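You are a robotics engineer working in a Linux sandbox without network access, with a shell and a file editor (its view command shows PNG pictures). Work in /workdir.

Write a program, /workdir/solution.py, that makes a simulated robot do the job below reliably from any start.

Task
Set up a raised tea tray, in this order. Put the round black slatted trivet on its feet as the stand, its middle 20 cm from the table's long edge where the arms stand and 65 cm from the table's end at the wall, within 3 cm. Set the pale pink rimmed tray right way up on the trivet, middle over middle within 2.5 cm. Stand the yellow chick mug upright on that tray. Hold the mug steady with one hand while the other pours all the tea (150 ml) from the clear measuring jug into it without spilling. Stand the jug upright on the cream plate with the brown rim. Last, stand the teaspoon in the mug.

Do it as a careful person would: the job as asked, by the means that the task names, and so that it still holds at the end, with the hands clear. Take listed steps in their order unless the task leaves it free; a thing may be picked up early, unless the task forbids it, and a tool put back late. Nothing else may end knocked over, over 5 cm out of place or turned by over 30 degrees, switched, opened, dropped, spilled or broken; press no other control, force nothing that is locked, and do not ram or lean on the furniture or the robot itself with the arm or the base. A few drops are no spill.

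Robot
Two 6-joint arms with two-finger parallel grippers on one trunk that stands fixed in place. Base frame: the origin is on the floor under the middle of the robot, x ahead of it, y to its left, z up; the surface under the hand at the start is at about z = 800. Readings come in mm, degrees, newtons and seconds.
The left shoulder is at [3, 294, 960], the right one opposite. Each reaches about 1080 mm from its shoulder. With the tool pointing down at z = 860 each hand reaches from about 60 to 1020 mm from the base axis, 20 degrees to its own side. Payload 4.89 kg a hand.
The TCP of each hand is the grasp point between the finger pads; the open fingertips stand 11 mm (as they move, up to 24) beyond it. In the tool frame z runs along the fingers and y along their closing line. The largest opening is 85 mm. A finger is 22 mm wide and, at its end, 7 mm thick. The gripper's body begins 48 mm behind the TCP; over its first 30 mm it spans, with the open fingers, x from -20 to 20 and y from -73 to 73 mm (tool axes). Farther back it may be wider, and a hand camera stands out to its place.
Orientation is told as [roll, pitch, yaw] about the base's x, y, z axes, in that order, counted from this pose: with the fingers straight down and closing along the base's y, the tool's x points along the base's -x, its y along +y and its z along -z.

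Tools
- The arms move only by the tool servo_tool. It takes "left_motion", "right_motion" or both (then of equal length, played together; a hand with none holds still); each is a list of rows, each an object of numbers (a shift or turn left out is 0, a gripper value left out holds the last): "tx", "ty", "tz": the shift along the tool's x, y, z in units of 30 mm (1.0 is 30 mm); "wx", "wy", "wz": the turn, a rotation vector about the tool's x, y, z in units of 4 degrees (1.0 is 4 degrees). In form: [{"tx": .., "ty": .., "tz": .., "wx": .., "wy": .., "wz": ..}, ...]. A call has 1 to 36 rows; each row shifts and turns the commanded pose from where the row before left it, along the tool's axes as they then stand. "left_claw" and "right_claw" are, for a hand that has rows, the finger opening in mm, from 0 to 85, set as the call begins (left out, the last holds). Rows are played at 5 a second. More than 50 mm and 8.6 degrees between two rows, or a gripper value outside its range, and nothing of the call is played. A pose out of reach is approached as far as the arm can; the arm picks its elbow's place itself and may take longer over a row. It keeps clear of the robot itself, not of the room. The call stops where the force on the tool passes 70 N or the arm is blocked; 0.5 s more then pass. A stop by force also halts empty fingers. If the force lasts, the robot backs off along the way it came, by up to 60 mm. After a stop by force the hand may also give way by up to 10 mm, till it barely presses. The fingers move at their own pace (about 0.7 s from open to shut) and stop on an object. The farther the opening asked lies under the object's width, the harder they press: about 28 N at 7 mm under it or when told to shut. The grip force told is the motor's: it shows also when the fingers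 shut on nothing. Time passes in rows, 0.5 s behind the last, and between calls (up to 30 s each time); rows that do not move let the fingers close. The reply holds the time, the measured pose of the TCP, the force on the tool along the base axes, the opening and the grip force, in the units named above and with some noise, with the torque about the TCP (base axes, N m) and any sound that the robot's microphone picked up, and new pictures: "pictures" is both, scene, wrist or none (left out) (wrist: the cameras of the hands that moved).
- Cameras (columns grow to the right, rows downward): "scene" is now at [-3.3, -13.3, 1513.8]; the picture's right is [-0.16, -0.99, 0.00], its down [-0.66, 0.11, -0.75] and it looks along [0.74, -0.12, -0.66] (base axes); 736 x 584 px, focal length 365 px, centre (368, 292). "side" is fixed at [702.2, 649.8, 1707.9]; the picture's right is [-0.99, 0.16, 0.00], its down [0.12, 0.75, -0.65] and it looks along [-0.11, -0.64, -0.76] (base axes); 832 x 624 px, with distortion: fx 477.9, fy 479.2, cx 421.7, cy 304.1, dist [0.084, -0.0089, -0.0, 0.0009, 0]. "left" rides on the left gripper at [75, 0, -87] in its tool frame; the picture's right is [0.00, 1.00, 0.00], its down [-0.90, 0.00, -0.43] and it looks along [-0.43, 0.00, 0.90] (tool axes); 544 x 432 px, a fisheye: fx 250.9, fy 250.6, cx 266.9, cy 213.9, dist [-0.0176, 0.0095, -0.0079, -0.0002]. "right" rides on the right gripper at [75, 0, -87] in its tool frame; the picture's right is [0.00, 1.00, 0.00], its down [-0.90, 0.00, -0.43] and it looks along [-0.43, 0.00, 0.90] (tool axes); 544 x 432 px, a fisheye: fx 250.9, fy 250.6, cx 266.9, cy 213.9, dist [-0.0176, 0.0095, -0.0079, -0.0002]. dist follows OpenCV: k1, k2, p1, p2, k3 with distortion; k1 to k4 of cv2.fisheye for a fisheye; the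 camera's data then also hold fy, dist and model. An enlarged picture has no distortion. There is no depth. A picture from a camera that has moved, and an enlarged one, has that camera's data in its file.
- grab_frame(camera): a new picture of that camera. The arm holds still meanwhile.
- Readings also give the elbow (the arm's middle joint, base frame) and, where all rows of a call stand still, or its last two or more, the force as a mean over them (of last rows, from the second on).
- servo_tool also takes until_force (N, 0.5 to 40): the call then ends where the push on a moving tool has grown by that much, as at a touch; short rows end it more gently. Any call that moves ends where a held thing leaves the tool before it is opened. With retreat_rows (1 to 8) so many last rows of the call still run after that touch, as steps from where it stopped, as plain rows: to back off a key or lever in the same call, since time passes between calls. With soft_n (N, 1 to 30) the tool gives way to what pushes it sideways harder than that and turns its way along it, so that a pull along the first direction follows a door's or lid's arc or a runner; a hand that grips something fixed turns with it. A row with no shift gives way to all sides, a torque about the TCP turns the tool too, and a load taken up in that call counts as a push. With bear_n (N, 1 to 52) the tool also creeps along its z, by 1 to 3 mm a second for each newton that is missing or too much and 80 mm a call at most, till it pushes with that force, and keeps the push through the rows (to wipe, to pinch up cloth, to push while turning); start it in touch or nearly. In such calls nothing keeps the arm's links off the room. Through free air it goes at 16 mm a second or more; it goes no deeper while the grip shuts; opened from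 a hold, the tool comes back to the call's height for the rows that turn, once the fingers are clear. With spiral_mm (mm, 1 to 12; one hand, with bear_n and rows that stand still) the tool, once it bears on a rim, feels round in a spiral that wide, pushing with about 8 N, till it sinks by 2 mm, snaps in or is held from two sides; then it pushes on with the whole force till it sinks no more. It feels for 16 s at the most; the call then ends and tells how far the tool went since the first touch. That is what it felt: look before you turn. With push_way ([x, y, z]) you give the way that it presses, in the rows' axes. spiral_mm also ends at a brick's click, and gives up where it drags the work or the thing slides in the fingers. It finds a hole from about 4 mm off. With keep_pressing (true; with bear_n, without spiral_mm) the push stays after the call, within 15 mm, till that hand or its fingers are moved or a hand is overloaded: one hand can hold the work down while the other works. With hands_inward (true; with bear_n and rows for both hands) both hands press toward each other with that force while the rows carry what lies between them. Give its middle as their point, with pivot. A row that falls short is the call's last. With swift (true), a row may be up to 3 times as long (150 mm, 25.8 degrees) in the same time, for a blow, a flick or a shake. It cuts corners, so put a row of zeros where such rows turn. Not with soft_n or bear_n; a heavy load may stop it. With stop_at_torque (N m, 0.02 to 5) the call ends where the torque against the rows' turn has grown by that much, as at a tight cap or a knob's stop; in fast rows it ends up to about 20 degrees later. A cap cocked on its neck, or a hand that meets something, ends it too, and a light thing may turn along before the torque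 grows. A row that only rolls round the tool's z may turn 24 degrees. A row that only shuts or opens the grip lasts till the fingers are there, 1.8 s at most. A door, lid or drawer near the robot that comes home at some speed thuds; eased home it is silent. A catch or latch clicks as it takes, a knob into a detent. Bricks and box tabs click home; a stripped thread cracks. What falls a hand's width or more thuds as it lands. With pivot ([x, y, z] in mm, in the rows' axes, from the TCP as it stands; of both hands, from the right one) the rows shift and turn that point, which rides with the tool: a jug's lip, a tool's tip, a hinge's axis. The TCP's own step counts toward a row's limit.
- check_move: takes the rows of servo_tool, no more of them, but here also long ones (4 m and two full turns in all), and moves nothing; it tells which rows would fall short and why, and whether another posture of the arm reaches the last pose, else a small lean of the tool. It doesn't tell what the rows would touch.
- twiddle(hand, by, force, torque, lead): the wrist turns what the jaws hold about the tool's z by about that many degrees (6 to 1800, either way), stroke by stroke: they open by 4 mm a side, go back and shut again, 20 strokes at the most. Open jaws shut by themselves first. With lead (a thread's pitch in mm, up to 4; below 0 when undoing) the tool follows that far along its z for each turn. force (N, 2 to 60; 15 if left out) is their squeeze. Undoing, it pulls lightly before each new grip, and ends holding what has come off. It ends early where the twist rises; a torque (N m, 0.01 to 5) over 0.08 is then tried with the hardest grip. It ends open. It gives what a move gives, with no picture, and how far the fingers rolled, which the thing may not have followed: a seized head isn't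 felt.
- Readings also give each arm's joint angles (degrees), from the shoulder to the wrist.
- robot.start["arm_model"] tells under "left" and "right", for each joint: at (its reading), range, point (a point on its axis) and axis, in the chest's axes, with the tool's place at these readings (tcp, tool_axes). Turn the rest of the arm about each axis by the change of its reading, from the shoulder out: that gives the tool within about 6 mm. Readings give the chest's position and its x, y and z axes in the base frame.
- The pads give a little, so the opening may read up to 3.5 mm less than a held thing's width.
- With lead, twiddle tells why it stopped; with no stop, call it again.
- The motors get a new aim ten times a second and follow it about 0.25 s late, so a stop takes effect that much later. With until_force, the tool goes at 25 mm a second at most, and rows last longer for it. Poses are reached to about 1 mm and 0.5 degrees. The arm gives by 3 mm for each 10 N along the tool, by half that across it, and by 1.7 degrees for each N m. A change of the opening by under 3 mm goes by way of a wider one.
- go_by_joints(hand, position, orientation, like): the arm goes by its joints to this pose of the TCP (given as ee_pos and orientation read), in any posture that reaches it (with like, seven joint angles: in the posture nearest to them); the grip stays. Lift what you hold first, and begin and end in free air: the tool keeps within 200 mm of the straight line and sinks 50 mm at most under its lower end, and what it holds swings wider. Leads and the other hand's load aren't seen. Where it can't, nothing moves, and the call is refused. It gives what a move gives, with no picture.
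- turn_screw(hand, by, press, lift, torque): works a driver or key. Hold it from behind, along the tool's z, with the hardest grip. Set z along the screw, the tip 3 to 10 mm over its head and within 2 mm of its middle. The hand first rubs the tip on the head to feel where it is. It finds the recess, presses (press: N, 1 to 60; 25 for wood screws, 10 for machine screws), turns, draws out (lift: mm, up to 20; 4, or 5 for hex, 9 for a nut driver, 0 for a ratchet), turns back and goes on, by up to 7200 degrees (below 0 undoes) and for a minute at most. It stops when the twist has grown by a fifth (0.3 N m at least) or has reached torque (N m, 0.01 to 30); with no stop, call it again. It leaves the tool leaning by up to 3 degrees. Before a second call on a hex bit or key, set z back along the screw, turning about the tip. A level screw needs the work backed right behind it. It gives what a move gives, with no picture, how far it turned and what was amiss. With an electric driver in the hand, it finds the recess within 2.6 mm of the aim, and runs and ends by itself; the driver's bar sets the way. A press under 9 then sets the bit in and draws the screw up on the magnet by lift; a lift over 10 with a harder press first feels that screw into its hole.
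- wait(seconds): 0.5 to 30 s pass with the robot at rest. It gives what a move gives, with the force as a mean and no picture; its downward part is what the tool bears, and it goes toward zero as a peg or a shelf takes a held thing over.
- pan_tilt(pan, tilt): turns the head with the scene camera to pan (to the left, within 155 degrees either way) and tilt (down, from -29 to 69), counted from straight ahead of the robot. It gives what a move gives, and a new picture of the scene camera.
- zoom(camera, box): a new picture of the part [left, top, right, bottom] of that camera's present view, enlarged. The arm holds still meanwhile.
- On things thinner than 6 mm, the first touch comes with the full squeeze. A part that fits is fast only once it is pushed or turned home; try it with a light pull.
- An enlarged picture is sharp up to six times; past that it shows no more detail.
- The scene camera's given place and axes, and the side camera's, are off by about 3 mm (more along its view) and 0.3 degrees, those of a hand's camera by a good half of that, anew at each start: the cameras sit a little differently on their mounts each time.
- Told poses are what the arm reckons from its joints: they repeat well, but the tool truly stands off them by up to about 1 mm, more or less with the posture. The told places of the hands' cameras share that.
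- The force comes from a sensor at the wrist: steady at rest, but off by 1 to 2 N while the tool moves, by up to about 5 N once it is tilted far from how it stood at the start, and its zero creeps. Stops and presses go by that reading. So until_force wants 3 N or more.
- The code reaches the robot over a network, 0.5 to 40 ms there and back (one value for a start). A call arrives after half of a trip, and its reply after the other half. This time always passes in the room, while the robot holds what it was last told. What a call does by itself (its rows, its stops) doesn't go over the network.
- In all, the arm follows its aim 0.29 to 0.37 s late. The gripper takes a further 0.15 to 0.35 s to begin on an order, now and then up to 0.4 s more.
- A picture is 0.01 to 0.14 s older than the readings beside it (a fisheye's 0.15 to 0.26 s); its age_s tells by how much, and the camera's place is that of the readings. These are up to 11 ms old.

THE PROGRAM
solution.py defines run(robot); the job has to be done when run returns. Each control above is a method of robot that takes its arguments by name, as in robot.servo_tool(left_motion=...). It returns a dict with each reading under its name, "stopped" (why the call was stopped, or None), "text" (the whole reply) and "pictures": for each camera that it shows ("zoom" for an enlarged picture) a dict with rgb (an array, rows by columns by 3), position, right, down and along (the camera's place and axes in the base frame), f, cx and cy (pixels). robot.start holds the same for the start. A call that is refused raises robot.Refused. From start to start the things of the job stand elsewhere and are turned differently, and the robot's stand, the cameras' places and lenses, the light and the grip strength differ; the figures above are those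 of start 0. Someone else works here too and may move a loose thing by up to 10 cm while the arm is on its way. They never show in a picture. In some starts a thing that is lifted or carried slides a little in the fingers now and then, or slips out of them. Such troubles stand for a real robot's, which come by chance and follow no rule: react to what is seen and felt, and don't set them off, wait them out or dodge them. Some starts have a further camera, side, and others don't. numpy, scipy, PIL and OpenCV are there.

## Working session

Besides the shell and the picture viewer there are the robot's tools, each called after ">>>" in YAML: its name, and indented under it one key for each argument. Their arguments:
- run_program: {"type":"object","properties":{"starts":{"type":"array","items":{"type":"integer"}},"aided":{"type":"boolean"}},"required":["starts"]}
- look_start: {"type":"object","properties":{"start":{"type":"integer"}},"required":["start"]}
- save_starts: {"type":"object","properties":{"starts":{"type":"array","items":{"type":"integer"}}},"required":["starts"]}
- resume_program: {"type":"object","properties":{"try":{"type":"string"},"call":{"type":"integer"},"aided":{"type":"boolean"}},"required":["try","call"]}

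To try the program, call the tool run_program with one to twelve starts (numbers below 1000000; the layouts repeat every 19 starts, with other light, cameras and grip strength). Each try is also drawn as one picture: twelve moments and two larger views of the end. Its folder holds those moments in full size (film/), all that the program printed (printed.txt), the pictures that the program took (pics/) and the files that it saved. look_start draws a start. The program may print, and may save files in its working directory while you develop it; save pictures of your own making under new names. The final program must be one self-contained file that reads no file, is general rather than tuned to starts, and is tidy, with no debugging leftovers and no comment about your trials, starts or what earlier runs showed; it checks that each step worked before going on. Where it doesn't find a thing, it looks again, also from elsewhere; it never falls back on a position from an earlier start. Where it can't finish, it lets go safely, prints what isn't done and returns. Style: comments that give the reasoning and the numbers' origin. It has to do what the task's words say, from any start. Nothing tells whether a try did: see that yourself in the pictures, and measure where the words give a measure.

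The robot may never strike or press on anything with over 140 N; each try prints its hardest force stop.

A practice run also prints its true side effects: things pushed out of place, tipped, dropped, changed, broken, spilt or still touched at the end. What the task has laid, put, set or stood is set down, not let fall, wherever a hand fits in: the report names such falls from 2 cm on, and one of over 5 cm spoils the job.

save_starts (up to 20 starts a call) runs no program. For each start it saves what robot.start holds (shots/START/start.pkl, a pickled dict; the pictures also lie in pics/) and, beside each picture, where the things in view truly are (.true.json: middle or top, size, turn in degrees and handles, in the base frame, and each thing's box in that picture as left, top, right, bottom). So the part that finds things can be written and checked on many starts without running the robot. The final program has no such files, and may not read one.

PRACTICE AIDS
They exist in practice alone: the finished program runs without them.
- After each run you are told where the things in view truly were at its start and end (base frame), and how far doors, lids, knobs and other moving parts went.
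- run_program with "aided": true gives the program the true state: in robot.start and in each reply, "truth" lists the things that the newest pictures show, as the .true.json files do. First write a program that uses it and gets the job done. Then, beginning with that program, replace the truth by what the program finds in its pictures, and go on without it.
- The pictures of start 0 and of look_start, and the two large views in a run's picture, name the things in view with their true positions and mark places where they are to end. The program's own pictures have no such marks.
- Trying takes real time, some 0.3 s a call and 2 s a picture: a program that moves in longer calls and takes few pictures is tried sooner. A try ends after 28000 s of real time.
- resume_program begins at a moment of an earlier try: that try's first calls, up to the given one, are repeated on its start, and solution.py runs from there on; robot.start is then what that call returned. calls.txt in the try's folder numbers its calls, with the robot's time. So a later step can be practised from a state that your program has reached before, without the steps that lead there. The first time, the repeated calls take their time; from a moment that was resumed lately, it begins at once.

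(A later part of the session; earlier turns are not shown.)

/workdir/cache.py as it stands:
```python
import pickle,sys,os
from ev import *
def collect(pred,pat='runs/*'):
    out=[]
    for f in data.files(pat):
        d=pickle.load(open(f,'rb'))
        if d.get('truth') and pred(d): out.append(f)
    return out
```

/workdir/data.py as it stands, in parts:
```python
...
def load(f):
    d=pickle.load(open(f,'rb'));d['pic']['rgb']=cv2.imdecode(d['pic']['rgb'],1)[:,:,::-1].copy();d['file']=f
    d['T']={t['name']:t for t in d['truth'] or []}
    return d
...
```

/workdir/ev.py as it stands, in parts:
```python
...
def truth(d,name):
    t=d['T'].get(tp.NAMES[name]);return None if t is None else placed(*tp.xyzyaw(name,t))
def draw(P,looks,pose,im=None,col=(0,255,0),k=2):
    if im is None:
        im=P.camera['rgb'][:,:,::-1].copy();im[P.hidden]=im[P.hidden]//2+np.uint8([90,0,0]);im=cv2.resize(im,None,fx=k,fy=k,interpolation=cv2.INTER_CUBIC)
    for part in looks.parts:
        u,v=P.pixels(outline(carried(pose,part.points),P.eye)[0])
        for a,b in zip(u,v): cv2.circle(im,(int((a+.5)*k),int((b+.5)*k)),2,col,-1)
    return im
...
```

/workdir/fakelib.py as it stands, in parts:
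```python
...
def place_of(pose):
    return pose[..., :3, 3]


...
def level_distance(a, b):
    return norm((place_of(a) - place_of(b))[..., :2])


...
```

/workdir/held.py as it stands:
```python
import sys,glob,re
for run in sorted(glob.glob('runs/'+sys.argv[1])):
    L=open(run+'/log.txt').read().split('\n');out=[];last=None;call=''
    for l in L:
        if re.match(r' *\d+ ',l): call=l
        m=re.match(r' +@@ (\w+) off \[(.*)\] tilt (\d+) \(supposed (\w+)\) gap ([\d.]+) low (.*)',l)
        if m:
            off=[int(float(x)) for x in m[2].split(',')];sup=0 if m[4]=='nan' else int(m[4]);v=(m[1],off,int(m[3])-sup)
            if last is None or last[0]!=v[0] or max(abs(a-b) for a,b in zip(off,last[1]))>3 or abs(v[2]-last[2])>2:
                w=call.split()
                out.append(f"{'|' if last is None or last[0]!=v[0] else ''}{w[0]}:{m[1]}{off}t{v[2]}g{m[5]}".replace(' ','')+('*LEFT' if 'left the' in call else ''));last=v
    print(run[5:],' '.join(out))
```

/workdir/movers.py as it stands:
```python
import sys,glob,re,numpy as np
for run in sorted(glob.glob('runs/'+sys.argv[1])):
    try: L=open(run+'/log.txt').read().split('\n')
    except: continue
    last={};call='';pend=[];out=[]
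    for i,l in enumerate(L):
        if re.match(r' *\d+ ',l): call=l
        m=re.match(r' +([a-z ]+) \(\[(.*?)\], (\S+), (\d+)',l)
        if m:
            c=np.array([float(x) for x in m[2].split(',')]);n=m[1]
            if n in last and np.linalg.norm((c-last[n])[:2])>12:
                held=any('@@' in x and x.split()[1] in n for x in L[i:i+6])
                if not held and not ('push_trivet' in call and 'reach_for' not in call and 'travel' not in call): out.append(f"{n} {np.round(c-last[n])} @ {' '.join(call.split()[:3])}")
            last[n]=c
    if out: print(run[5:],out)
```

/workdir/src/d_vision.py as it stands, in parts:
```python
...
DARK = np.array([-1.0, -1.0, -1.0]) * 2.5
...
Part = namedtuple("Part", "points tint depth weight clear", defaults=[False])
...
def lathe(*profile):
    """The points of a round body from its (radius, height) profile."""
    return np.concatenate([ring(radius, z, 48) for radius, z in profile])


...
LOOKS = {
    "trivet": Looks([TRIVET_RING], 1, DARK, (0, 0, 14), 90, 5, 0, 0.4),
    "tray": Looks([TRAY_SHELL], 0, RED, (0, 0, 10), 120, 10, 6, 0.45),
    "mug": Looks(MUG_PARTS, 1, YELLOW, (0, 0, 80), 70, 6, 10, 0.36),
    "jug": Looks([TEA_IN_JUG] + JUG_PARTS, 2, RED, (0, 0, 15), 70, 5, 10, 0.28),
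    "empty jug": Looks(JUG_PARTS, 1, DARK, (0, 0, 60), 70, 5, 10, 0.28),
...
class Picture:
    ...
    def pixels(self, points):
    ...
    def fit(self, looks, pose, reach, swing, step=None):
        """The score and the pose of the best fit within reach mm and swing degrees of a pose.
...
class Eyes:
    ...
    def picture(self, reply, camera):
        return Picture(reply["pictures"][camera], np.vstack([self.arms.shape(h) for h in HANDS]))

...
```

>>> run_program:
  starts: [158,159,160,161,162,163,164,165,166,167,168,169]
  aided: true

```text
start 158: the program ran to its end; ended at 385 s after 163 calls; force stops 0; side effects: none; picture: runs/029_start158/film.png
truly, at the start (base frame, mm): trivet middle [279.0, 219.0, 809.0], turned -176.0 degrees; back table top [490.0, 184.0, 800.0], turned 90.0 degrees; small tray middle [336.0, -183.0, 810.0], turned 90.0 degrees; chick mug middle [502.0, -510.0, 857.0], turned 132.0 degrees; measuring jug middle [619.0, 87.0, 872.0], turned -125.0 degrees; side plate middle [587.0, 329.0, 809.0], turned 130.0 degrees; teaspoon middle [655.0, -298.0, 807.0], turned -124.0 degrees; lamp head middle [702.0, -402.0, 1135.0], turned to -0.4 degrees (shut -30.0, open 50.0)
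truly, at the end (base frame, mm): trivet middle [379.0, 73.0, 809.0], turned -179.0 degrees; back table top [490.0, 184.0, 800.0], turned 90.0 degrees; small tray middle [380.0, 74.0, 828.0], turned 91.0 degrees; chick mug middle [383.0, 61.0, 878.0], turned -23.0 degrees; measuring jug middle [579.0, 342.0, 877.0], turned 120.0 degrees; side plate middle [587.0, 329.0, 809.0], turned 130.0 degrees; teaspoon middle [376.0, 93.0, 891.0], turned -74.0 degrees; lamp head middle [702.0, -402.0, 1135.0], turned to -0.4 degrees (shut -30.0, open 50.0)
truly, parts that move: lamp head turns from -30 (shut) to 50 (open) degrees: -0.4 at the start, -0.4 to -0.4 on the way, -0.4 at the end; lamp button slides from 0 (shut) to 2 (open) mm: -0 at the start, -0 to -0 on the way, -0 at the end; thermometer button slides from 0 (shut) to 2 (open) mm: -0 at the start, -0 to -0 on the way, -0 at the end
All steps are done.
calls 163 clock 385.2 cpu 29.4

start 159: the program ran to its end; ended at 473 s after 207 calls; force stops 0; side effects: none; picture: runs/029_start159/film.png
truly, at the start (base frame, mm): trivet middle [530.0, 152.0, 809.0], turned 103.0 degrees; back table top [690.0, 84.0, 800.0], turned 90.0 degrees; small tray middle [531.0, -295.0, 810.0], turned 90.0 degrees; chick mug middle [767.0, -490.0, 857.0], turned -169.0 degrees; measuring jug middle [872.0, -18.0, 872.0], turned 113.0 degrees; side plate middle [777.0, 328.0, 809.0], turned 91.0 degrees; teaspoon middle [761.0, -312.0, 807.0], turned -168.0 degrees
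truly, at the end (base frame, mm): trivet middle [581.0, -21.0, 809.0], turned 104.0 degrees; back table top [690.0, 84.0, 800.0], turned 90.0 degrees; small tray middle [579.0, -25.0, 828.0], turned 90.0 degrees; chick mug middle [577.0, -41.0, 878.0], turned -18.0 degrees; measuring jug middle [770.0, 339.0, 877.0], turned 121.0 degrees; side plate middle [777.0, 328.0, 809.0], turned 91.0 degrees; teaspoon middle [571.0, -6.0, 893.0], turned -90.0 degrees
truly, parts that move: lamp head turns from -30 (shut) to 50 (open) degrees: -0.4 at the start, -0.4 to -0.4 on the way, -0.4 at the end; lamp button slides from 0 (shut) to 2 (open) mm: -0 at the start, -0 to -0 on the way, -0 at the end; thermometer button slides from 0 (shut) to 2 (open) mm: -0 at the start, -0 to -0 on the way, -0 at the end
Trying to stand the spoon in the mug: the spoon is not between the fingers (gap 0.0 mm).
Trying to stand the spoon in the mug: the spoon is not between the fingers (gap 0.0 mm).
All steps are done.
calls 207 clock 473.3 cpu 44.6

start 160: the program ran to its end; ended at 438 s after 185 calls; force stops 0; side effects: none; picture: runs/029_start160/film.png
truly, at the start (base frame, mm): trivet middle [595.0, 264.0, 809.0], turned -91.0 degrees; back table top [790.0, 134.0, 800.0], turned 90.0 degrees; small tray middle [580.0, -257.0, 810.0], turned 90.0 degrees; chick mug middle [715.0, -544.0, 857.0], turned -135.0 degrees; measuring jug middle [939.0, -128.0, 872.0], turned 21.0 degrees; side plate middle [812.0, 259.0, 809.0], turned 175.0 degrees; teaspoon middle [829.0, -369.0, 807.0], turned 145.0 degrees
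truly, at the end (base frame, mm): trivet middle [683.0, 24.0, 809.0], turned -90.0 degrees; back table top [790.0, 134.0, 800.0], turned 90.0 degrees; small tray middle [685.0, 25.0, 828.0], turned 90.0 degrees; chick mug middle [681.0, 13.0, 878.0], turned -14.0 degrees; measuring jug middle [817.0, 272.0, 877.0], turned 77.0 degrees; side plate middle [812.0, 259.0, 809.0], turned 175.0 degrees; teaspoon middle [688.0, 20.0, 892.0], turned 141.0 degrees
truly, parts that move: lamp head turns from -30 (shut) to 50 (open) degrees: -0.4 at the start, -0.4 to -0.4 on the way, -0.4 at the end; lamp button slides from 0 (shut) to 2 (open) mm: -0 at the start, -0 to -0 on the way, -0 at the end; thermometer button slides from 0 (shut) to 2 (open) mm: -0 at the start, -0 to -0 on the way, -0 at the end
All steps are done.
calls 185 clock 438.1 cpu 34.6

start 161: the program ran to its end; ended at 348 s after 143 calls; force stops 0; side effects: none; picture: runs/029_start161/film.png
truly, at the start (base frame, mm): trivet middle [657.0, 91.0, 809.0], turned 82.0 degrees; back table top [740.0, 134.0, 800.0], turned 90.0 degrees; small tray middle [535.0, -295.0, 810.0], turned 90.0 degrees; chick mug middle [828.0, -500.0, 857.0], turned -58.0 degrees; measuring jug middle [868.0, 57.0, 872.0], turned 88.0 degrees; side plate middle [884.0, 390.0, 809.0], turned 66.0 degrees; teaspoon middle [904.0, -261.0, 807.0], turned 21.0 degrees
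truly, at the end (base frame, mm): trivet middle [631.0, 25.0, 809.0], turned 83.0 degrees; back table top [740.0, 134.0, 800.0], turned 90.0 degrees; small tray middle [631.0, 26.0, 828.0], turned 90.0 degrees; chick mug middle [625.0, 5.0, 878.0], turned -32.0 degrees; measuring jug middle [884.0, 401.0, 877.0], turned 106.0 degrees; side plate middle [884.0, 390.0, 809.0], turned 66.0 degrees; teaspoon middle [634.0, 10.0, 892.0], turned 118.0 degrees
truly, parts that move: thermometer button slides from 0 (shut) to 2 (open) mm: -0 at the start, -0 to -0 on the way, -0 at the end; lamp head turns from -30 (shut) to 50 (open) degrees: -0.4 at the start, -0.4 to -0.4 on the way, -0.4 at the end; lamp button slides from 0 (shut) to 2 (open) mm: -0 at the start, -0 to -0 on the way, -0 at the end
All steps are done.
calls 143 clock 348.0 cpu 27.1

start 162: the program ran to its end; ended at 419 s after 176 calls; force stops 0; side effects: none; picture: runs/029_start162/film.png
truly, at the start (base frame, mm): trivet middle [547.0, 257.0, 809.0], turned -57.0 degrees; back table top [740.0, 184.0, 800.0], turned 90.0 degrees; small tray middle [566.0, -302.0, 810.0], turned 90.0 degrees; chick mug middle [842.0, -384.0, 857.0], turned -149.0 degrees; measuring jug middle [914.0, 61.0, 872.0], turned 161.0 degrees; side plate middle [933.0, 330.0, 809.0], turned 83.0 degrees; teaspoon middle [805.0, -160.0, 807.0], turned 118.0 degrees
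truly, at the end (base frame, mm): trivet middle [628.0, 74.0, 809.0], turned -59.0 degrees; back table top [740.0, 184.0, 800.0], turned 90.0 degrees; small tray middle [623.0, 73.0, 828.0], turned 90.0 degrees; chick mug middle [627.0, 61.0, 878.0], turned -15.0 degrees; measuring jug middle [933.0, 344.0, 877.0], turned 92.0 degrees; side plate middle [933.0, 330.0, 809.0], turned 83.0 degrees; teaspoon middle [635.0, 80.0, 891.0], turned 180.0 degrees
truly, parts that move: lamp head turns from -30 (shut) to 50 (open) degrees: -0.4 at the start, -0.4 to -0.4 on the way, -0.4 at the end; lamp button slides from 0 (shut) to 2 (open) mm: -0 at the start, -0 to -0 on the way, -0 at the end; thermometer button slides from 0 (shut) to 2 (open) mm: -0 at the start, -0 to -0 on the way, -0 at the end
All steps are done.
calls 176 clock 418.8 cpu 36.5

start 163: the program ran to its end; ended at 431 s after 177 calls; force stops 0; side effects: none; picture: runs/029_start163/film.png
truly, at the start (base frame, mm): trivet middle [469.0, 171.0, 809.0], turned 21.0 degrees; back table top [690.0, 84.0, 800.0], turned 90.0 degrees; small tray middle [477.0, -347.0, 810.0], turned 90.0 degrees; chick mug middle [704.0, -540.0, 857.0], turned 178.0 degrees; measuring jug middle [813.0, -22.0, 872.0], turned -35.0 degrees; side plate middle [818.0, 346.0, 809.0], turned -17.0 degrees; teaspoon middle [699.0, -363.0, 807.0], turned 151.0 degrees; lamp head middle [903.0, -502.0, 1135.0], turned to -0.4 degrees (shut -30.0, open 50.0)
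truly, at the end (base frame, mm): trivet middle [584.0, -33.0, 809.0], turned 20.0 degrees; back table top [690.0, 84.0, 800.0], turned 90.0 degrees; small tray middle [580.0, -31.0, 828.0], turned 75.0 degrees; chick mug middle [582.0, -44.0, 878.0], turned -15.0 degrees; measuring jug middle [810.0, 365.0, 877.0], turned 121.0 degrees; side plate middle [818.0, 346.0, 809.0], turned -17.0 degrees; teaspoon middle [591.0, -35.0, 892.0], turned 141.0 degrees
truly, parts that move: lamp head turns from -30 (shut) to 50 (open) degrees: -0.4 at the start, -0.4 to -0.4 on the way, -0.4 at the end; lamp button slides from 0 (shut) to 2 (open) mm: -0 at the start, -0 to -0 on the way, -0 at the end; thermometer button slides from 0 (shut) to 2 (open) mm: -0 at the start, -0 to -0 on the way, -0 at the end
All steps are done.
calls 177 clock 431.1 cpu 37.3

start 164: the program ran to its end; ended at 418 s after 176 calls; force stops 0; side effects: none; picture: runs/029_start164/film.png
truly, at the start (base frame, mm): trivet middle [518.0, 154.0, 809.0], turned -80.0 degrees; back table top [740.0, 134.0, 800.0], turned 90.0 degrees; small tray middle [712.0, -259.0, 810.0], turned 90.0 degrees; chick mug middle [957.0, -369.0, 857.0], turned -14.0 degrees; measuring jug middle [887.0, -7.0, 872.0], turned -20.0 degrees; side plate middle [856.0, 269.0, 809.0], turned 24.0 degrees; teaspoon middle [957.0, -161.0, 807.0], turned 156.0 degrees; lamp head middle [952.0, -452.0, 1135.0], turned to -0.4 degrees (shut -30.0, open 50.0)
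truly, at the end (base frame, mm): trivet middle [632.0, 24.0, 809.0], turned -81.0 degrees; back table top [740.0, 134.0, 800.0], turned 90.0 degrees; small tray middle [633.0, 19.0, 828.0], turned 91.0 degrees; chick mug middle [632.0, -3.0, 878.0], turned -26.0 degrees; measuring jug middle [860.0, 276.0, 877.0], turned 71.0 degrees; side plate middle [856.0, 269.0, 809.0], turned 24.0 degrees; teaspoon middle [643.0, 17.0, 891.0], turned -180.0 degrees
truly, parts that move: lamp head turns from -30 (shut) to 50 (open) degrees: -0.4 at the start, -0.4 to -0.4 on the way, -0.4 at the end; lamp button slides from 0 (shut) to 2 (open) mm: -0 at the start, -0 to -0 on the way, -0 at the end; thermometer button slides from 0 (shut) to 2 (open) mm: -0 at the start, -0 to -0 on the way, -0 at the end
All steps are done.
calls 176 clock 417.6 cpu 34.8

start 165: the program ran to its end; ended at 400 s after 169 calls; force stops 0; side effects: none; picture: runs/029_start165/film.png
truly, at the start (base frame, mm): trivet middle [535.0, 310.0, 809.0], turned -9.0 degrees; back table top [690.0, 134.0, 800.0], turned 90.0 degrees; small tray middle [518.0, -248.0, 810.0], turned 90.0 degrees; chick mug middle [852.0, -380.0, 857.0], turned 7.0 degrees; measuring jug middle [892.0, 68.0, 872.0], turned 5.0 degrees; side plate middle [839.0, 308.0, 809.0], turned 30.0 degrees; teaspoon middle [724.0, -240.0, 807.0], turned -85.0 degrees; lamp head middle [903.0, -452.0, 1135.0], turned to -0.4 degrees (shut -30.0, open 50.0)
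truly, at the end (base frame, mm): trivet middle [578.0, 21.0, 809.0], turned -8.0 degrees; back table top [690.0, 134.0, 800.0], turned 90.0 degrees; small tray middle [574.0, 25.0, 828.0], turned 90.0 degrees; chick mug middle [570.0, 3.0, 878.0], turned -27.0 degrees; measuring jug middle [835.0, 328.0, 877.0], turned 106.0 degrees; side plate middle [839.0, 308.0, 809.0], turned 30.0 degrees; teaspoon middle [578.0, 33.0, 891.0], turned -134.0 degrees
truly, parts that move: lamp head turns from -30 (shut) to 50 (open) degrees: -0.4 at the start, -0.4 to -0.4 on the way, -0.4 at the end; lamp button slides from 0 (shut) to 2 (open) mm: -0 at the start, -0 to -0 on the way, -0 at the end; thermometer button slides from 0 (shut) to 2 (open) mm: -0 at the start, -0 to -0 on the way, -0 at the end
Trying to put the trivet in its place: the trivet is no longer seen where it was.
All steps are done.
calls 169 clock 399.8 cpu 31.0

start 166: the program ran to its end; ended at 441 s after 185 calls; force stops 0; side effects: none; picture: runs/029_start166/film.png
truly, at the start (base frame, mm): trivet middle [618.0, 180.0, 809.0], turned -114.0 degrees; back table top [740.0, 84.0, 800.0], turned 90.0 degrees; small tray middle [548.0, -357.0, 810.0], turned 90.0 degrees; chick mug middle [815.0, -448.0, 857.0], turned 34.0 degrees; measuring jug middle [900.0, -40.0, 872.0], turned 110.0 degrees; side plate middle [936.0, 375.0, 809.0], turned 75.0 degrees; teaspoon middle [895.0, -242.0, 807.0], turned -132.0 degrees
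truly, at the end (base frame, mm): trivet middle [631.0, -33.0, 809.0], turned -117.0 degrees; back table top [740.0, 84.0, 800.0], turned 90.0 degrees; small tray middle [630.0, -27.0, 828.0], turned 90.0 degrees; chick mug middle [632.0, -47.0, 878.0], turned -26.0 degrees; measuring jug middle [926.0, 388.0, 877.0], turned 121.0 degrees; side plate middle [936.0, 375.0, 809.0], turned 75.0 degrees; teaspoon middle [622.0, -17.0, 891.0], turned -49.0 degrees
truly, parts that move: lamp head turns from -30 (shut) to 50 (open) degrees: -0.4 at the start, -0.4 to -0.4 on the way, -0.4 at the end; lamp button slides from 0 (shut) to 2 (open) mm: -0 at the start, -0 to -0 on the way, -0 at the end; thermometer button slides from 0 (shut) to 2 (open) mm: -0 at the start, -0 to -0 on the way, -0 at the end
Trying to set the tray on the trivet: the tray is no longer seen where it was.
All steps are done.
calls 185 clock 441.2 cpu 36.8

start 167: the program ran to its end; ended at 436 s after 185 calls; force stops 0; side effects: none; picture: runs/029_start167/film.png
truly, at the start (base frame, mm): trivet middle [554.0, 104.0, 809.0], turned 24.0 degrees; back table top [690.0, 134.0, 800.0], turned 90.0 degrees; small tray middle [528.0, -375.0, 810.0], turned 90.0 degrees; chick mug middle [741.0, -547.0, 857.0], turned 6.0 degrees; measuring jug middle [803.0, 110.0, 872.0], turned -98.0 degrees; side plate middle [810.0, 341.0, 809.0], turned -68.0 degrees; teaspoon middle [780.0, -318.0, 807.0], turned 163.0 degrees
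truly, at the end (base frame, mm): trivet middle [579.0, 23.0, 809.0], turned 27.0 degrees; back table top [690.0, 134.0, 800.0], turned 90.0 degrees; small tray middle [575.0, 24.0, 828.0], turned 75.0 degrees; chick mug middle [577.0, 4.0, 878.0], turned -24.0 degrees; measuring jug middle [806.0, 353.0, 877.0], turned 91.0 degrees; side plate middle [810.0, 341.0, 809.0], turned -68.0 degrees; teaspoon middle [566.0, 39.0, 893.0], turned -60.0 degrees
truly, parts that move: lamp head turns from -30 (shut) to 50 (open) degrees: -0.4 at the start, -0.4 to -0.4 on the way, -0.4 at the end; lamp button slides from 0 (shut) to 2 (open) mm: -0 at the start, -0 to -0 on the way, -0 at the end; thermometer button slides from 0 (shut) to 2 (open) mm: -0 at the start, -0 to -0 on the way, -0 at the end
Trying to put the trivet in its place: the trivet is no longer seen where it was.
All steps are done.
calls 185 clock 436.4 cpu 37.5

start 168: the program ran to its end; ended at 429 s after 177 calls; force stops 0; side effects: none; picture: runs/029_start168/film.png
truly, at the start (base frame, mm): trivet middle [694.0, 277.0, 809.0], turned -176.0 degrees; back table top [790.0, 134.0, 800.0], turned 90.0 degrees; small tray middle [600.0, -284.0, 810.0], turned 90.0 degrees; chick mug middle [886.0, -494.0, 857.0], turned -120.0 degrees; measuring jug middle [918.0, -191.0, 872.0], turned 85.0 degrees; side plate middle [936.0, 372.0, 809.0], turned 42.0 degrees; teaspoon middle [747.0, -324.0, 807.0], turned 77.0 degrees
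truly, at the end (base frame, mm): trivet middle [676.0, 24.0, 809.0], turned -178.0 degrees; back table top [790.0, 134.0, 800.0], turned 90.0 degrees; small tray middle [676.0, 26.0, 828.0], turned 90.0 degrees; chick mug middle [673.0, 15.0, 878.0], turned -12.0 degrees; measuring jug middle [937.0, 388.0, 877.0], turned 91.0 degrees; side plate middle [936.0, 372.0, 809.0], turned 42.0 degrees; teaspoon middle [678.0, 22.0, 892.0], turned 146.0 degrees
truly, parts that move: thermometer button slides from 0 (shut) to 2 (open) mm: -0 at the start, -0 to -0 on the way, -0 at the end; lamp head turns from -30 (shut) to 50 (open) degrees: -0.4 at the start, -0.4 to -0.4 on the way, -0.4 at the end; lamp button slides from 0 (shut) to 2 (open) mm: -0 at the start, -0 to -0 on the way, -0 at the end
All steps are done.
calls 177 clock 428.8 cpu 33.4

start 169: the program ran to its end; ended at 391 s after 161 calls; force stops 0; side effects: none; picture: runs/029_start169/film.png
truly, at the start (base frame, mm): trivet middle [657.0, 95.0, 809.0], turned 79.0 degrees; back table top [740.0, 84.0, 800.0], turned 90.0 degrees; small tray middle [622.0, -425.0, 810.0], turned 90.0 degrees; chick mug middle [861.0, -437.0, 857.0], turned -178.0 degrees; measuring jug middle [878.0, 34.0, 872.0], turned -180.0 degrees; side plate middle [908.0, 347.0, 809.0], turned -87.0 degrees; teaspoon middle [944.0, -174.0, 807.0], turned 53.0 degrees
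truly, at the end (base frame, mm): trivet middle [632.0, -26.0, 809.0], turned 80.0 degrees; back table top [740.0, 84.0, 800.0], turned 90.0 degrees; small tray middle [634.0, -26.0, 828.0], turned 90.0 degrees; chick mug middle [633.0, -45.0, 878.0], turned -28.0 degrees; measuring jug middle [898.0, 335.0, 877.0], turned -120.0 degrees; side plate middle [908.0, 347.0, 809.0], turned -87.0 degrees; teaspoon middle [634.0, -41.0, 892.0], turned 106.0 degrees
truly, parts that move: thermometer button slides from 0 (shut) to 2 (open) mm: -0 at the start, -0 to -0 on the way, -0 at the end; lamp head turns from -30 (shut) to 50 (open) degrees: -0.4 at the start, -0.4 to -0.4 on the way, -0.4 at the end; lamp button slides from 0 (shut) to 2 (open) mm: -0 at the start, -0 to -0 on the way, -0 at the end
All steps are done.
calls 161 clock 390.6 cpu 31.2
```

```bash
cd /workdir; python held.py '029_*' | cut -c1-420; python margins.py '029_*'; python movers.py '029_*' | cut -c1-250; grep -E "recheck \w+ \[[^]]*\] False" runs/029_*/log.txt | sed 's/  */ /g' | cut -c1-220
```

```text
029_start158 |37:tray[1,1,-9]t5g3.3 38:tray[-1,2,-15]t6g3.0 42:tray[-1,3,-6]t0g3.0 |58:mug[1,2,0]t1g11.1 |82:jug[-1,0,1]t0g4.8 109:jug[0,-2,-4]t3g10.0 124:jug[0,-2,-5]t0g33.3 |149:spoon[2,0,1]t1g7.8 159:spoon[3,-1,-11]t-10g27.8
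029_start159 |36:tray[1,0,-6]t4g3.1 41:tray[2,-1,-1]t0g3.1 |56:mug[0,-2,0]t0g8.2 |80:jug[-3,1,1]t1g4.4 105:jug[0,2,-4]t2g9.9 |145:spoon[-3,1,0]t1g7.1 162:spoon[-8,1,-18]t0g0.0 177:spoon[-4,0,0]t0g7.1 178:spoon[-9,3,-42]t0g0.0 193:spoon[-3,0,1]t2g7.1 203:spoon[4,1,-8]t-5g27.5
029_start160 |44:tray[-1,1,-6]t4g3.2 49:tray[-1,1,0]t0g3.2 |65:mug[0,-3,-1]t2g11.6 |89:jug[1,2,0]t0g4.8 114:jug[1,-2,-3]t2g10.0 |154:spoon[-1,2,1]t6g7.7 157:spoon[-1,3,1]t0g28.4 171:spoon[-6,1,0]t1g7.1 181:spoon[5,0,-10]t-7g27.5
029_start161 |35:tray[0,0,-6]t4g3.1 40:tray[0,1,0]t0g3.1 |55:mug[4,-1,0]t1g8.8 |89:jug[1,-4,-6]t2g10.4 99:jug[0,-3,-2]t3g9.6 104:jug[-1,-3,-4]t0g32.8 |129:spoon[-5,0,0]t1g7.3 139:spoon[7,0,-12]t-7g27.6
029_start162 |36:tray[-1,0,-8]t5g3.1 41:tray[0,0,0]t0g3.1 |56:mug[-1,-1,4]t2g8.4 |79:jug[-1,2,3]t1g5.6 105:jug[0,-3,-3]t2g9.6 |145:spoon[-4,0,1]t3g7.1 148:spoon[-4,0,1]t0g27.9 162:spoon[0,0,2]t1g7.8 172:spoon[0,0,-10]t-10g27.9
029_start163 |36:tray[-1,-1,-8]t5g3.2 41:tray[1,-2,0]t0g3.2 |56:mug[-2,0,3]t1g8.3 |80:jug[-1,3,0]t1g4.8 106:jug[2,-2,-3]t2g9.9 |146:spoon[-2,0,1]t1g7.2 173:spoon[6,1,-9]t-7g27.2
029_start164 |36:tray[-2,-1,-7]t4g3.2 41:tray[-1,-2,-1]t0g3.2 |56:mug[3,1,3]t1g8.4 |80:jug[0,-3,1]t0g4.4 105:jug[0,-4,-4]t3g10.0 120:jug[-2,-1,-8]t0g32.8 |145:spoon[-3,0,0]t2g7.6 172:spoon[0,-2,-11]t-10g28.0
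029_start165 |45:tray[2,1,-8]t5g3.2 50:tray[2,1,-1]t0g3.2 |65:mug[3,-2,0]t0g8.4 |88:jug[-2,2,1]t1g4.3 114:jug[1,-3,-1]t2g9.6 |154:spoon[0,0,1]t0g7.5 164:spoon[1,-1,-10]t-9g28.1
029_start166 |45:tray[4,0,-7]t4g3.2 50:tray[3,-1,-1]t0g3.2 |65:mug[2,-1,4]t1g7.6 |89:jug[1,1,1]t1g5.3 114:jug[0,2,-3]t2g9.9 |154:spoon[-3,-1,0]t0g8.1 181:spoon[-2,1,-9]t-8g27.6
029_start167 |44:tray[-1,2,-8]t5g3.2 45:tray[-1,2,-14]t6g3.2 49:tray[-1,2,-3]t0g2.9 |64:mug[2,-2,0]t0g10.1 |87:jug[0,0,-1]t0g5.2 119:jug[1,-1,-5]t1g10.1 124:jug[2,1,0]t4g9.5 129:jug[-2,2,-4]t0g32.8 |154:spoon[2,0,0]t2g7.9 179:spoon[-5,-1,0]t2g7.2 181:spoon[4,0,-11]t-5g27.2
029_start168 |35:tray[3,-1,-7]t4g3.2 40:tray[3,-1,-1]t0g3.2 |56:mug[0,-1,2]t1g10.4 |81:jug[-1,1,0]t1g5.2 106:jug[1,-4,-1]t2g9.6 |146:spoon[-3,0,1]t2g7.6 173:spoon[6,-1,-7]t-8g28.0
029_start169 |35:tray[0,0,-7]t5g3.2 40:tray[-1,1,0]t0g3.2 |55:mug[-1,-2,1]t1g7.6 |79:jug[-1,-1,3]t1g4.4 105:jug[1,-4,-4]t2g9.6 |147:spoon[0,0,0]t1g7.6 157:spoon[1,-1,-10]t-8g28.4
none runs/029_start160 ## locate trivet None
trivet     n28 score min 0.40 p5 0.47  err max 6.3 p95 5.2  ang max 0.0 p95 0.0 029_start160 029_start162 029_start158
tray       n25 score min 0.65 p5 0.68  err max 5.3 p95 4.3  ang max 0.6 p95 0.6 029_start158 029_start164 029_start166
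mug        n48 score min 0.55 p5 0.57  err max 5.2 p95 4.3  ang max 3.2 p95 1.5 029_start161 029_start160 029_start160
plate      n12 score min 0.64 p5 0.64  err max 3.9 p95 3.4  ang max 0.0 p95 0.0 029_start158 029_start164 029_start158
jug        n23 score min 0.52 p5 0.53  err max 4.4 p95 3.4  ang max 1.2 p95 1.0 029_start158 029_start162 029_start165
jug-empty  n12 score min 0.45 p5 0.46  err max 3.8 p95 3.3  ang max 1.0 p95 1.0 029_start169 029_start164 029_start164
spoon      n22 score min 0.54 p5 0.56  err max 5.8 p95 5.5  ang max 2.0 p95 1.1 029_start167 029_start160 029_start167
red before 7.21 after 18.14 green [0.0, 0.0, 0.0, 0.0, 0.0, 0.0, 0.0, 0.0, 0.0, 0.0, 0.0, 0.0, 0.1, 0.11, 0.11, 0.11, 0.11, 0.11, 0.11, 0.12, 0.12, 0.12, 0.12, 0.12]
029_start165 ['trivet [-53. -44.   0.] @ 15 29.2 trivet>push_trivet>reach_for>feel']
029_start166 ['small tray [ 21. -81.   0.] @ 31 68.6 tray>move>take>close_on>reach_for>feel']
029_start167 ['trivet [-55. -20.   0.] @ 15 32.3 trivet>push_trivet>reach_for>feel']
runs/029_start158/log.txt: ## recheck trivet [0.01 0.09] False False known at [377.4, 72.1, 800.0] yaw 0.0 err 1.8 mm 179.0 deg
runs/029_start158/log.txt: ## recheck trivet [0.09 0.19] False False known at [377.4, 72.1, 800.0] yaw 0.0 err 1.8 mm 179.0 deg
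runs/029_start159/log.txt: ## recheck trivet [0.05 0.19] False False known at [580.6, -22.9, 800.0] yaw 0.0 err 2.0 mm -104.0 deg
runs/029_start159/log.txt: ## recheck trivet [0.08 0.14] False False known at [580.6, -22.9, 800.0] yaw 0.0 err 2.0 mm -104.0 deg
runs/029_start160/log.txt: ## recheck trivet [0.04 0.12] False False known at [682.7, 25.7, 800.0] yaw 0.0 err 1.8 mm 90.0 deg
runs/029_start161/log.txt: ## recheck trivet [0.03 0.2 ] False False known at [630.3, 24.4, 800.0] yaw 0.0 err 0.9 mm -83.0 deg
runs/029_start161/log.txt: ## recheck trivet [0.19 0.22] False False known at [630.3, 24.4, 800.0] yaw 0.0 err 0.9 mm -83.0 deg
runs/029_start162/log.txt: ## recheck trivet [0.04 0.2 ] False False known at [622.4, 71.9, 800.0] yaw 0.0 err 5.9 mm 59.0 deg
runs/029_start162/log.txt: ## recheck trivet [0.18 0.18] False False known at [622.4, 71.9, 800.0] yaw 0.0 err 5.9 mm 59.0 deg
runs/029_start163/log.txt: ## recheck trivet [0.04 0.14] False False known at [582.5, -31.0, 800.0] yaw 0.0 err 2.5 mm -20.0 deg
runs/029_start163/log.txt: ## recheck trivet [0.08 0.11] False False known at [582.5, -31.0, 800.0] yaw 0.0 err 2.5 mm -20.0 deg
runs/029_start164/log.txt: ## recheck trivet [0.02 0.18] False False known at [630.8, 20.2, 800.0] yaw 0.0 err 4.0 mm 81.0 deg
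runs/029_start164/log.txt: ## recheck trivet [0.19 0.19] False False known at [630.8, 20.2, 800.0] yaw 0.0 err 4.0 mm 81.0 deg
runs/029_start164/log.txt: ## recheck plate [0.19 0.25] False False known at [854.1, 265.6, 800.0] yaw 0.0 err 3.9 mm -24.0 deg
runs/029_start165/log.txt: ## recheck trivet [0.12 0.29] False False known at [532.1, 308.9, 800.0] yaw 0.0 err 66.0 mm 4.0 deg
runs/029_start165/log.txt: ## recheck trivet [0.05 0.17] False False known at [575.8, 22.4, 800.0] yaw 0.0 err 2.6 mm 8.0 deg
runs/029_start165/log.txt: ## recheck trivet [0.06 0.12] False False known at [575.8, 22.4, 800.0] yaw 0.0 err 2.6 mm 8.0 deg
runs/029_start166/log.txt: ## recheck tray [0.1 0.46] False at [569.4, -439.8, 800.0] yaw -90.6 err 1.8 mm -179.6 deg known at [548.1, -360.4, 800.0] yaw -90.0 err 80.4 mm -179.0 deg
runs/029_start166/log.txt: ## recheck trivet [0.03 0.19] False False known at [628.4, -31.3, 800.0] yaw 0.0 err 2.3 mm 117.0 deg
runs/029_start166/log.txt: ## recheck trivet [0.17 0.19] False False known at [628.4, -31.3, 800.0] yaw 0.0 err 2.3 mm 117.0 deg
runs/029_start167/log.txt: ## recheck trivet [0.14 0.31] False False known at [552.9, 103.9, 800.0] yaw 0.0 err 57.5 mm -27.0 deg
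runs/029_start167/log.txt: ## recheck trivet [0.06 0.18] False False known at [577.2, 23.9, 800.0] yaw 0.0 err 2.0 mm -27.0 deg
runs/029_start167/log.txt: ## recheck trivet [0.08 0.11] False False known at [577.2, 23.9, 800.0] yaw 0.0 err 2.0 mm -27.0 deg
runs/029_start168/log.txt: ## recheck trivet [0.04 0.2 ] False False known at [675.7, 25.0, 800.0] yaw 0.0 err 1.0 mm 178.0 deg
runs/029_start169/log.txt: ## recheck trivet [0.01 0.19] False False known at [632.6, -26.7, 800.0] yaw 0.0 err 0.9 mm -80.0 deg
runs/029_start169/log.txt: ## recheck trivet [0.17 0.2 ] False False known at [632.6, -26.7, 800.0] yaw 0.0 err 0.9 mm -80.0 deg
```

```bash
cd /workdir; ls runs | tail -3; grep -n -E "^ *[0-9]+ |locate trivet|trivet \(" runs/029_start160/log.txt | cut -c1-170 | sed -n 8,60p
```

```text
029_start167
029_start168
029_start169
15:  7   11.5 trivet>search>from_head
16:  8   11.5 trivet>search>from_head
17:  9   13.0 trivet>search>from_head
18: 10   13.0 trivet>search>from_head
22:      ## locate trivet None
23:      ## locate trivet 0.63 at [598.7, 262.0, 800.0] yaw 0.0 err 4.2 mm 91.0 deg
24:      ## locate trivet 0.65 at [599.3, 266.7, 800.0] yaw 0.0 err 5.1 mm 91.0 deg
37: 11   25.6 trivet>measure>look_down>travel l n16 [599.1, 217.7, 994.1] [0.0, 15.7, -90.0] F[-0.3, -1.2, 0.3] M[0.17, -0.03, -0.01] gap 85.2 0.1
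38: 12   25.6 trivet>measure>look_down>from_hand
39:      ## locate trivet 0.40 at [595.9, 262.0, 800.0] yaw 0.0 err 2.2 mm 91.0 deg
40: 13   28.1 trivet>push_trivet>travel l n7 [559.6, 360.6, 889.9] [0.1, -0.2, -70.0] F[-0.1, -0.5, 0.2] M[0.09, -0.01, -0.01] gap 85.2 0.1
41: 14   28.1 trivet>push_trivet>reach_for>from_hand
43: 15   31.1 trivet>push_trivet>reach_for>feel l n11 [560.2, 360.8, 854.7] [0.1, -0.1, -70.1] F[-0.1, -0.5, 0.2] M[0.1, 0.01, 0.0] gap 85.2 0.1
44: 16   31.1 trivet>push_trivet>reach_for>from_hand
46: 17   34.1 trivet>push_trivet>reach_for>feel l n11 [559.9, 361.0, 819.4] [0.1, -0.1, -70.1] F[0.7, -0.9, 1.4] M[0.14, 0.1, -0.01] gap 85.2 0.0
47: 18   34.1 trivet>push_trivet>reach_for>from_hand
49: 19   40.8 trivet>push_trivet l n29 [606.1, 234.5, 820.2] [0.1, -0.1, -70.0] F[-0.4, 1.0, 0.8] M[0.13, 0.06, -0.01] gap 85.2 0.3
50:        trivet ([637.0, 151.0, 809.0], -90.0, 0, [800.0, 818.0])
51: 20   47.3 trivet>push_trivet l n29 [651.7, 107.7, 820.2] [0.1, -0.1, -70.0] F[-0.7, 1.2, 0.1] M[0.06, -0.02, 0.04] gap 85.2 0.7
52:        trivet ([683.0, 24.0, 809.0], -90.0, 0, [800.0, 818.0])
53: 21   48.6 trivet>push_trivet l n3 [649.0, 117.2, 819.9] [0.1, -0.1, -70.1] F[0.2, -1.4, 0.2] M[0.2, 0.03, -0.01] gap 85.2 0.0
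54: 22   50.7 trivet>push_trivet l n7 [648.8, 116.9, 890.0] [0.1, -0.1, -70.1] F[0.6, -0.7, -0.3] M[0.13, 0.1, -0.03] gap 85.2 0.2
55: 23   53.5 trivet>measure>look_down>travel l n10 [658.0, -20.0, 994.3] [0.1, 15.7, -120.0] F[0.0, -0.4, -0.4] M[0.05, -0.02, -0.02] gap 85.2 0.0
56: 24   53.5 trivet>measure>look_down>from_hand
57:      ## locate trivet None
58: 25   59.0 trivet>measure>places_to_look>search>clear_view>park>travel l n23 [300.1, 447.6, 1269.7] [0.0, -0.1, -0.2] F[0.9, -0.3, -0.3] M[0.07, 0.13, -0.01] gap 85.2 
59: 26   60.6 trivet>measure>places_to_look>search>from_head
60: 27   60.6 trivet>measure>places_to_look>search>from_head
61: 28   62.1 trivet>measure>places_to_look>search>from_head
62: 29   62.1 trivet>measure>places_to_look>search>from_head
63: 30   63.5 trivet>measure>places_to_look>search>from_head
64: 31   63.5 trivet>measure>places_to_look>search>from_head
65:      ## locate trivet None
66:      ## locate trivet 0.65 at [686.2, 23.9, 800.0] yaw 0.0 err 3.2 mm 90.0 deg
67:      ## locate trivet 0.50 at [686.8, 27.9, 800.0] yaw 0.0 err 5.5 mm 90.0 deg
68: 32   69.4 trivet>measure>look_down>travel l n23 [662.4, -20.4, 993.4] [-0.1, 15.6, -120.1] F[0.4, -0.7, 0.4] M[0.08, 0.06, 0.02] gap 85.2 0.1
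69: 33   69.4 trivet>measure>look_down>from_hand
70:      ## locate trivet 0.45 at [682.7, 25.7, 800.0] yaw 0.0 err 1.8 mm 90.0 deg
71: 34   72.4 tray>measure>look_down>travel l n11 [533.8, -257.6, 1035.0] [-0.2, 15.5, 180.0] F[0.3, -0.1, 0.2] M[0.01, 0.05, -0.02] gap 85.2 0.0
72: 35   72.4 tray>measure>look_down>from_hand
74: 36   76.6 tray>move>take>close_on>travel l n15 [460.5, -258.5, 897.5] [15.2, 0.1, -90.0] F[0.6, -0.2, 0.4] M[0.01, 0.09, 0.0] gap 85.2 0.1
75: 37   79.9 tray>move>take>close_on>set_fingers l n8 [460.4, -258.5, 897.5] [15.2, 0.1, -90.0] F[0.4, -0.5, 1.0] M[0.05, 0.11, 0.01] gap 21.6 0.0
76: 38   79.9 tray>move>take>close_on>reach_for>from_hand
78: 39   83.2 tray>move>take>close_on>reach_for>feel l n11 [469.6, -258.9, 863.4] [15.2, 0.1, -90.1] F[0.0, -0.8, 0.8] M[0.08, 0.01, 0.02] gap 21.6 0.0
79: 40   83.2 tray>move>take>close_on>reach_for>from_hand
81: 41   86.5 tray>move>take>close_on>reach_for>feel l n11 [478.8, -257.9, 830.0] [15.2, 0.1, -90.0] F[0.5, -0.4, 0.3] M[0.04, 0.09, 0.0] gap 21.6 0.2
82: 42   86.5 tray>move>take>close_on>reach_for>from_hand
84: 43   89.7 tray>move>take>close_on>set_fingers l n8 [478.7, -257.9, 830.0] [15.2, 0.0, -90.0] F[0.0, -1.2, 0.6] M[-0.08, 0.01, -0.03] gap 3.2 33.5
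86: 44   91.6 tray>move>take l n6 [478.9, -257.9, 846.7] [14.9, 0.1, -90.0] F[0.4, -0.3, -2.0] M[0.03, 0.23, 0.0] gap 3.2 33.3
89: 45   96.1 tray>move>set_down>carry l n19 [580.8, 23.1, 872.9] [15.0, 0.2, -89.6] F[0.0, -0.7, -1.6] M[0.09, 0.16, 0.01] gap 3.2 33.6
92: 46   96.1 tray>move>set_down>confirm_under>from_hand
93: 47   97.5 tray>move>set_down>confirm_under>from_head
95: 48   97.5 tray>move>set_down>confirm_under>from_head
```

```bash
cd /workdir; cat > t43.py <<'E'
from cache import *
ims=[]
for f in ['runs/029_start160/p012_left.pkl','runs/029_start160/p024_left.pkl']:
    d=data.load(f);P=picture(d);T=truth(d,'trivet');s,p=P.fit(LOOKS['trivet'],T,12,0);print(s,level_distance(p,T))
    im=draw(P,LOOKS['trivet'],p,k=3);u,v=P.pixels(place_of(T));u,v=int(u*3),int(v*3);ims.append(im[max(v-360,0):max(v-360,0)+720,u-380:u+380])
cv2.imwrite('view/a.png',np.hstack(ims))
E
python t43.py
```

```text
0.40760216 3.9156137769192623
0.40982136 2.000976324197765
```

View /workdir/view/a.png

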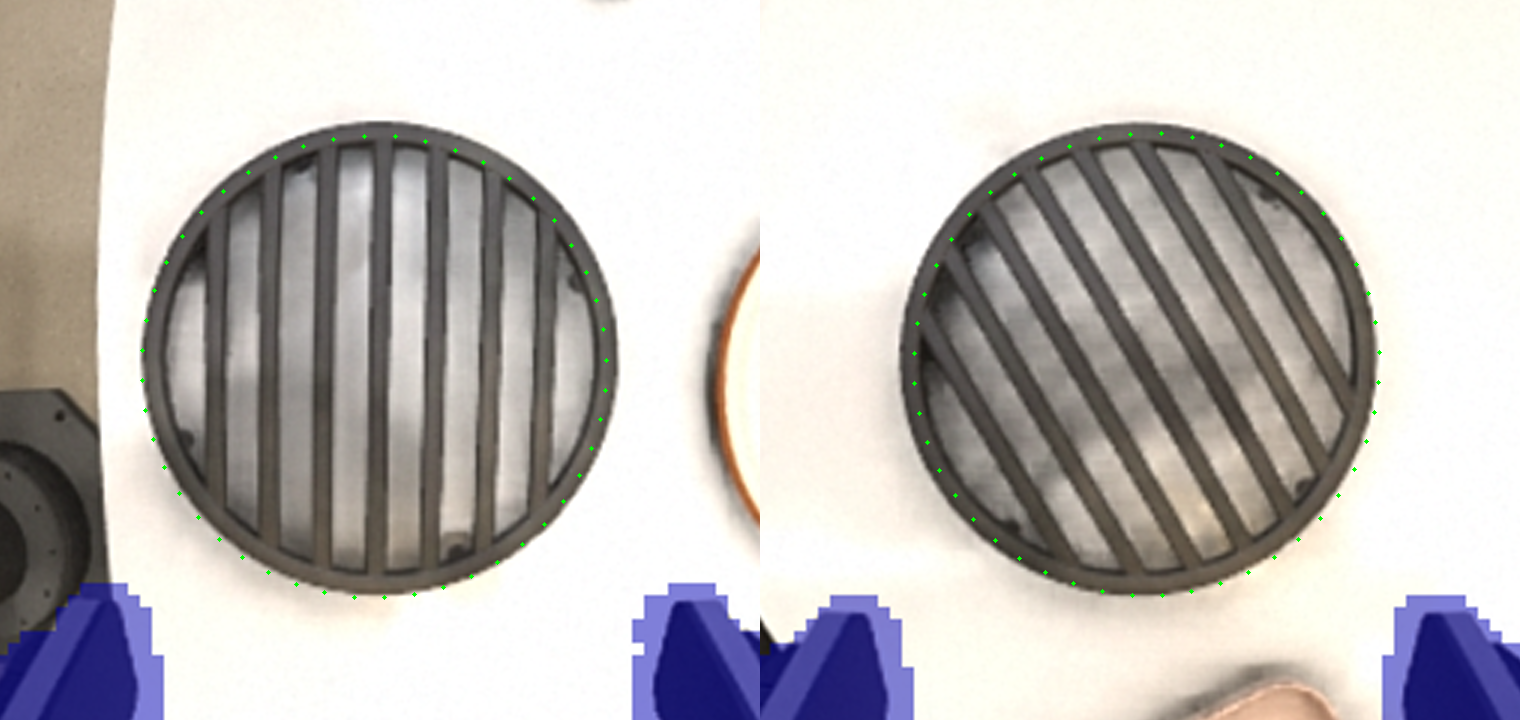

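```bash
cd /workdir; cat > t44.py <<'E'
from cache import *
import collections
F=collect(lambda d:'state' in d and d['cam']!='scene' and d['where'].startswith('trivet>'),'runs/02[0289]*')
F=F[int(sys.argv[1])::2]
R=collections.defaultdict(list)
for f in F:
    d=data.load(f);T=truth(d,'trivet')
    if T is None: continue
    P=picture(d);u,v=P.pixels(place_of(T));h,w=P.hidden.shape
    if not(60<u<w-60 and 50<v<h-50): continue
    kind='head' if d['cam']=='zoom' else 'look' if 'look_down' in d['where'] else 'close' if 'reach_for' in d['where'] else None
    if kind is None: continue
    for r,z in ((90,16),(90,18),(91,17),(91,18),(92,18)):
        L=LOOKS['trivet']._replace(parts=[Part(lathe((r-1,9),(r,z)),0.3*DARK,4,1)])
        s,p=P.fit(L,T,12,0);R[kind,r,z].append((s,level_distance(p,T)))
        if kind!='close' and 'side plate' in d['T']:
            Q=truth(d,'plate');u,v=P.pixels(place_of(Q))
            if 60<u<w-60 and 50<v<h-50: R[kind+'-on-plate',r,z].append((P.fit(L,Q,12,0)[0],0))
pickle.dump(dict(R),open(f'/tmp/h{sys.argv[1]}.pkl','wb'))
E
(timeout 560 python t44.py 0 & timeout 560 python t44.py 1; wait); python - <<'E'
import pickle,numpy as np
A,B=[pickle.load(open(f'/tmp/h{i}.pkl','rb')) for i in (0,1)]
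for k in sorted(A):
    a=np.array(A[k]+B.get(k,[]));print(k,len(a),'score',np.percentile(a[:,0],[0,10,50,100]).round(2),'err',np.percentile(a[:,1],[50,90,100]).round(1))
E
```

```text
('close', 90, 16) 150 score [0.15 0.24 0.28 0.54] err [ 2.5  6.1 18.9]
('close', 90, 18) 150 score [0.15 0.23 0.28 0.52] err [ 2.7  9.3 20. ]
('close', 91, 17) 150 score [0.11 0.24 0.28 0.52] err [ 3.1  8.5 17.9]
('close', 91, 18) 150 score [0.11 0.23 0.27 0.51] err [ 3.3 10.3 19.2]
('close', 92, 18) 150 score [0.13 0.23 0.27 0.45] err [ 4.1  9.8 16.1]
('head', 90, 16) 90 score [0.5  0.56 0.62 0.69] err [ 4.2  9.3 11.6]
('head', 90, 18) 90 score [0.48 0.55 0.61 0.7 ] err [ 3.9  8.4 10.5]
('head', 91, 17) 90 score [0.47 0.52 0.57 0.67] err [ 4.4  9.  11.8]
('head', 91, 18) 90 score [0.46 0.5  0.55 0.66] err [ 4.3  9.1 13. ]
('head', 92, 18) 90 score [0.4  0.46 0.51 0.55] err [ 5.2  8.9 14.2]
('head-on-plate', 90, 16) 83 score [0.34 0.45 0.5  0.56] err [0. 0. 0.]
('head-on-plate', 90, 18) 83 score [0.35 0.41 0.46 0.54] err [0. 0. 0.]
('head-on-plate', 91, 17) 83 score [0.34 0.38 0.43 0.52] err [0. 0. 0.]
('head-on-plate', 91, 18) 83 score [0.33 0.36 0.42 0.5 ] err [0. 0. 0.]
('head-on-plate', 92, 18) 83 score [0.3  0.33 0.37 0.46] err [0. 0. 0.]
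('look', 90, 16) 115 score [0.41 0.52 0.63 0.69] err [2.2 3.6 6.3]
('look', 90, 18) 115 score [0.35 0.47 0.59 0.69] err [2.  3.7 6.9]
('look', 91, 17) 115 score [0.33 0.35 0.55 0.68] err [2.3 4.6 7.7]
('look', 91, 18) 115 score [0.31 0.34 0.5  0.67] err [2.4 5.  8.5]
('look', 92, 18) 115 score [0.27 0.3  0.34 0.66] err [4.1 6.8 9.2]
('look-on-plate', 90, 16) 45 score [0.15 0.17 0.28 0.46] err [0. 0. 0.]
('look-on-plate', 90, 18) 45 score [0.14 0.17 0.28 0.41] err [0. 0. 0.]
('look-on-plate', 91, 17) 45 score [0.13 0.17 0.27 0.39] err [0. 0. 0.]
('look-on-plate', 91, 18) 45 score [0.12 0.16 0.27 0.37] err [0. 0. 0.]
('look-on-plate', 92, 18) 45 score [0.12 0.16 0.25 0.34] err [0. 0. 0.]
```

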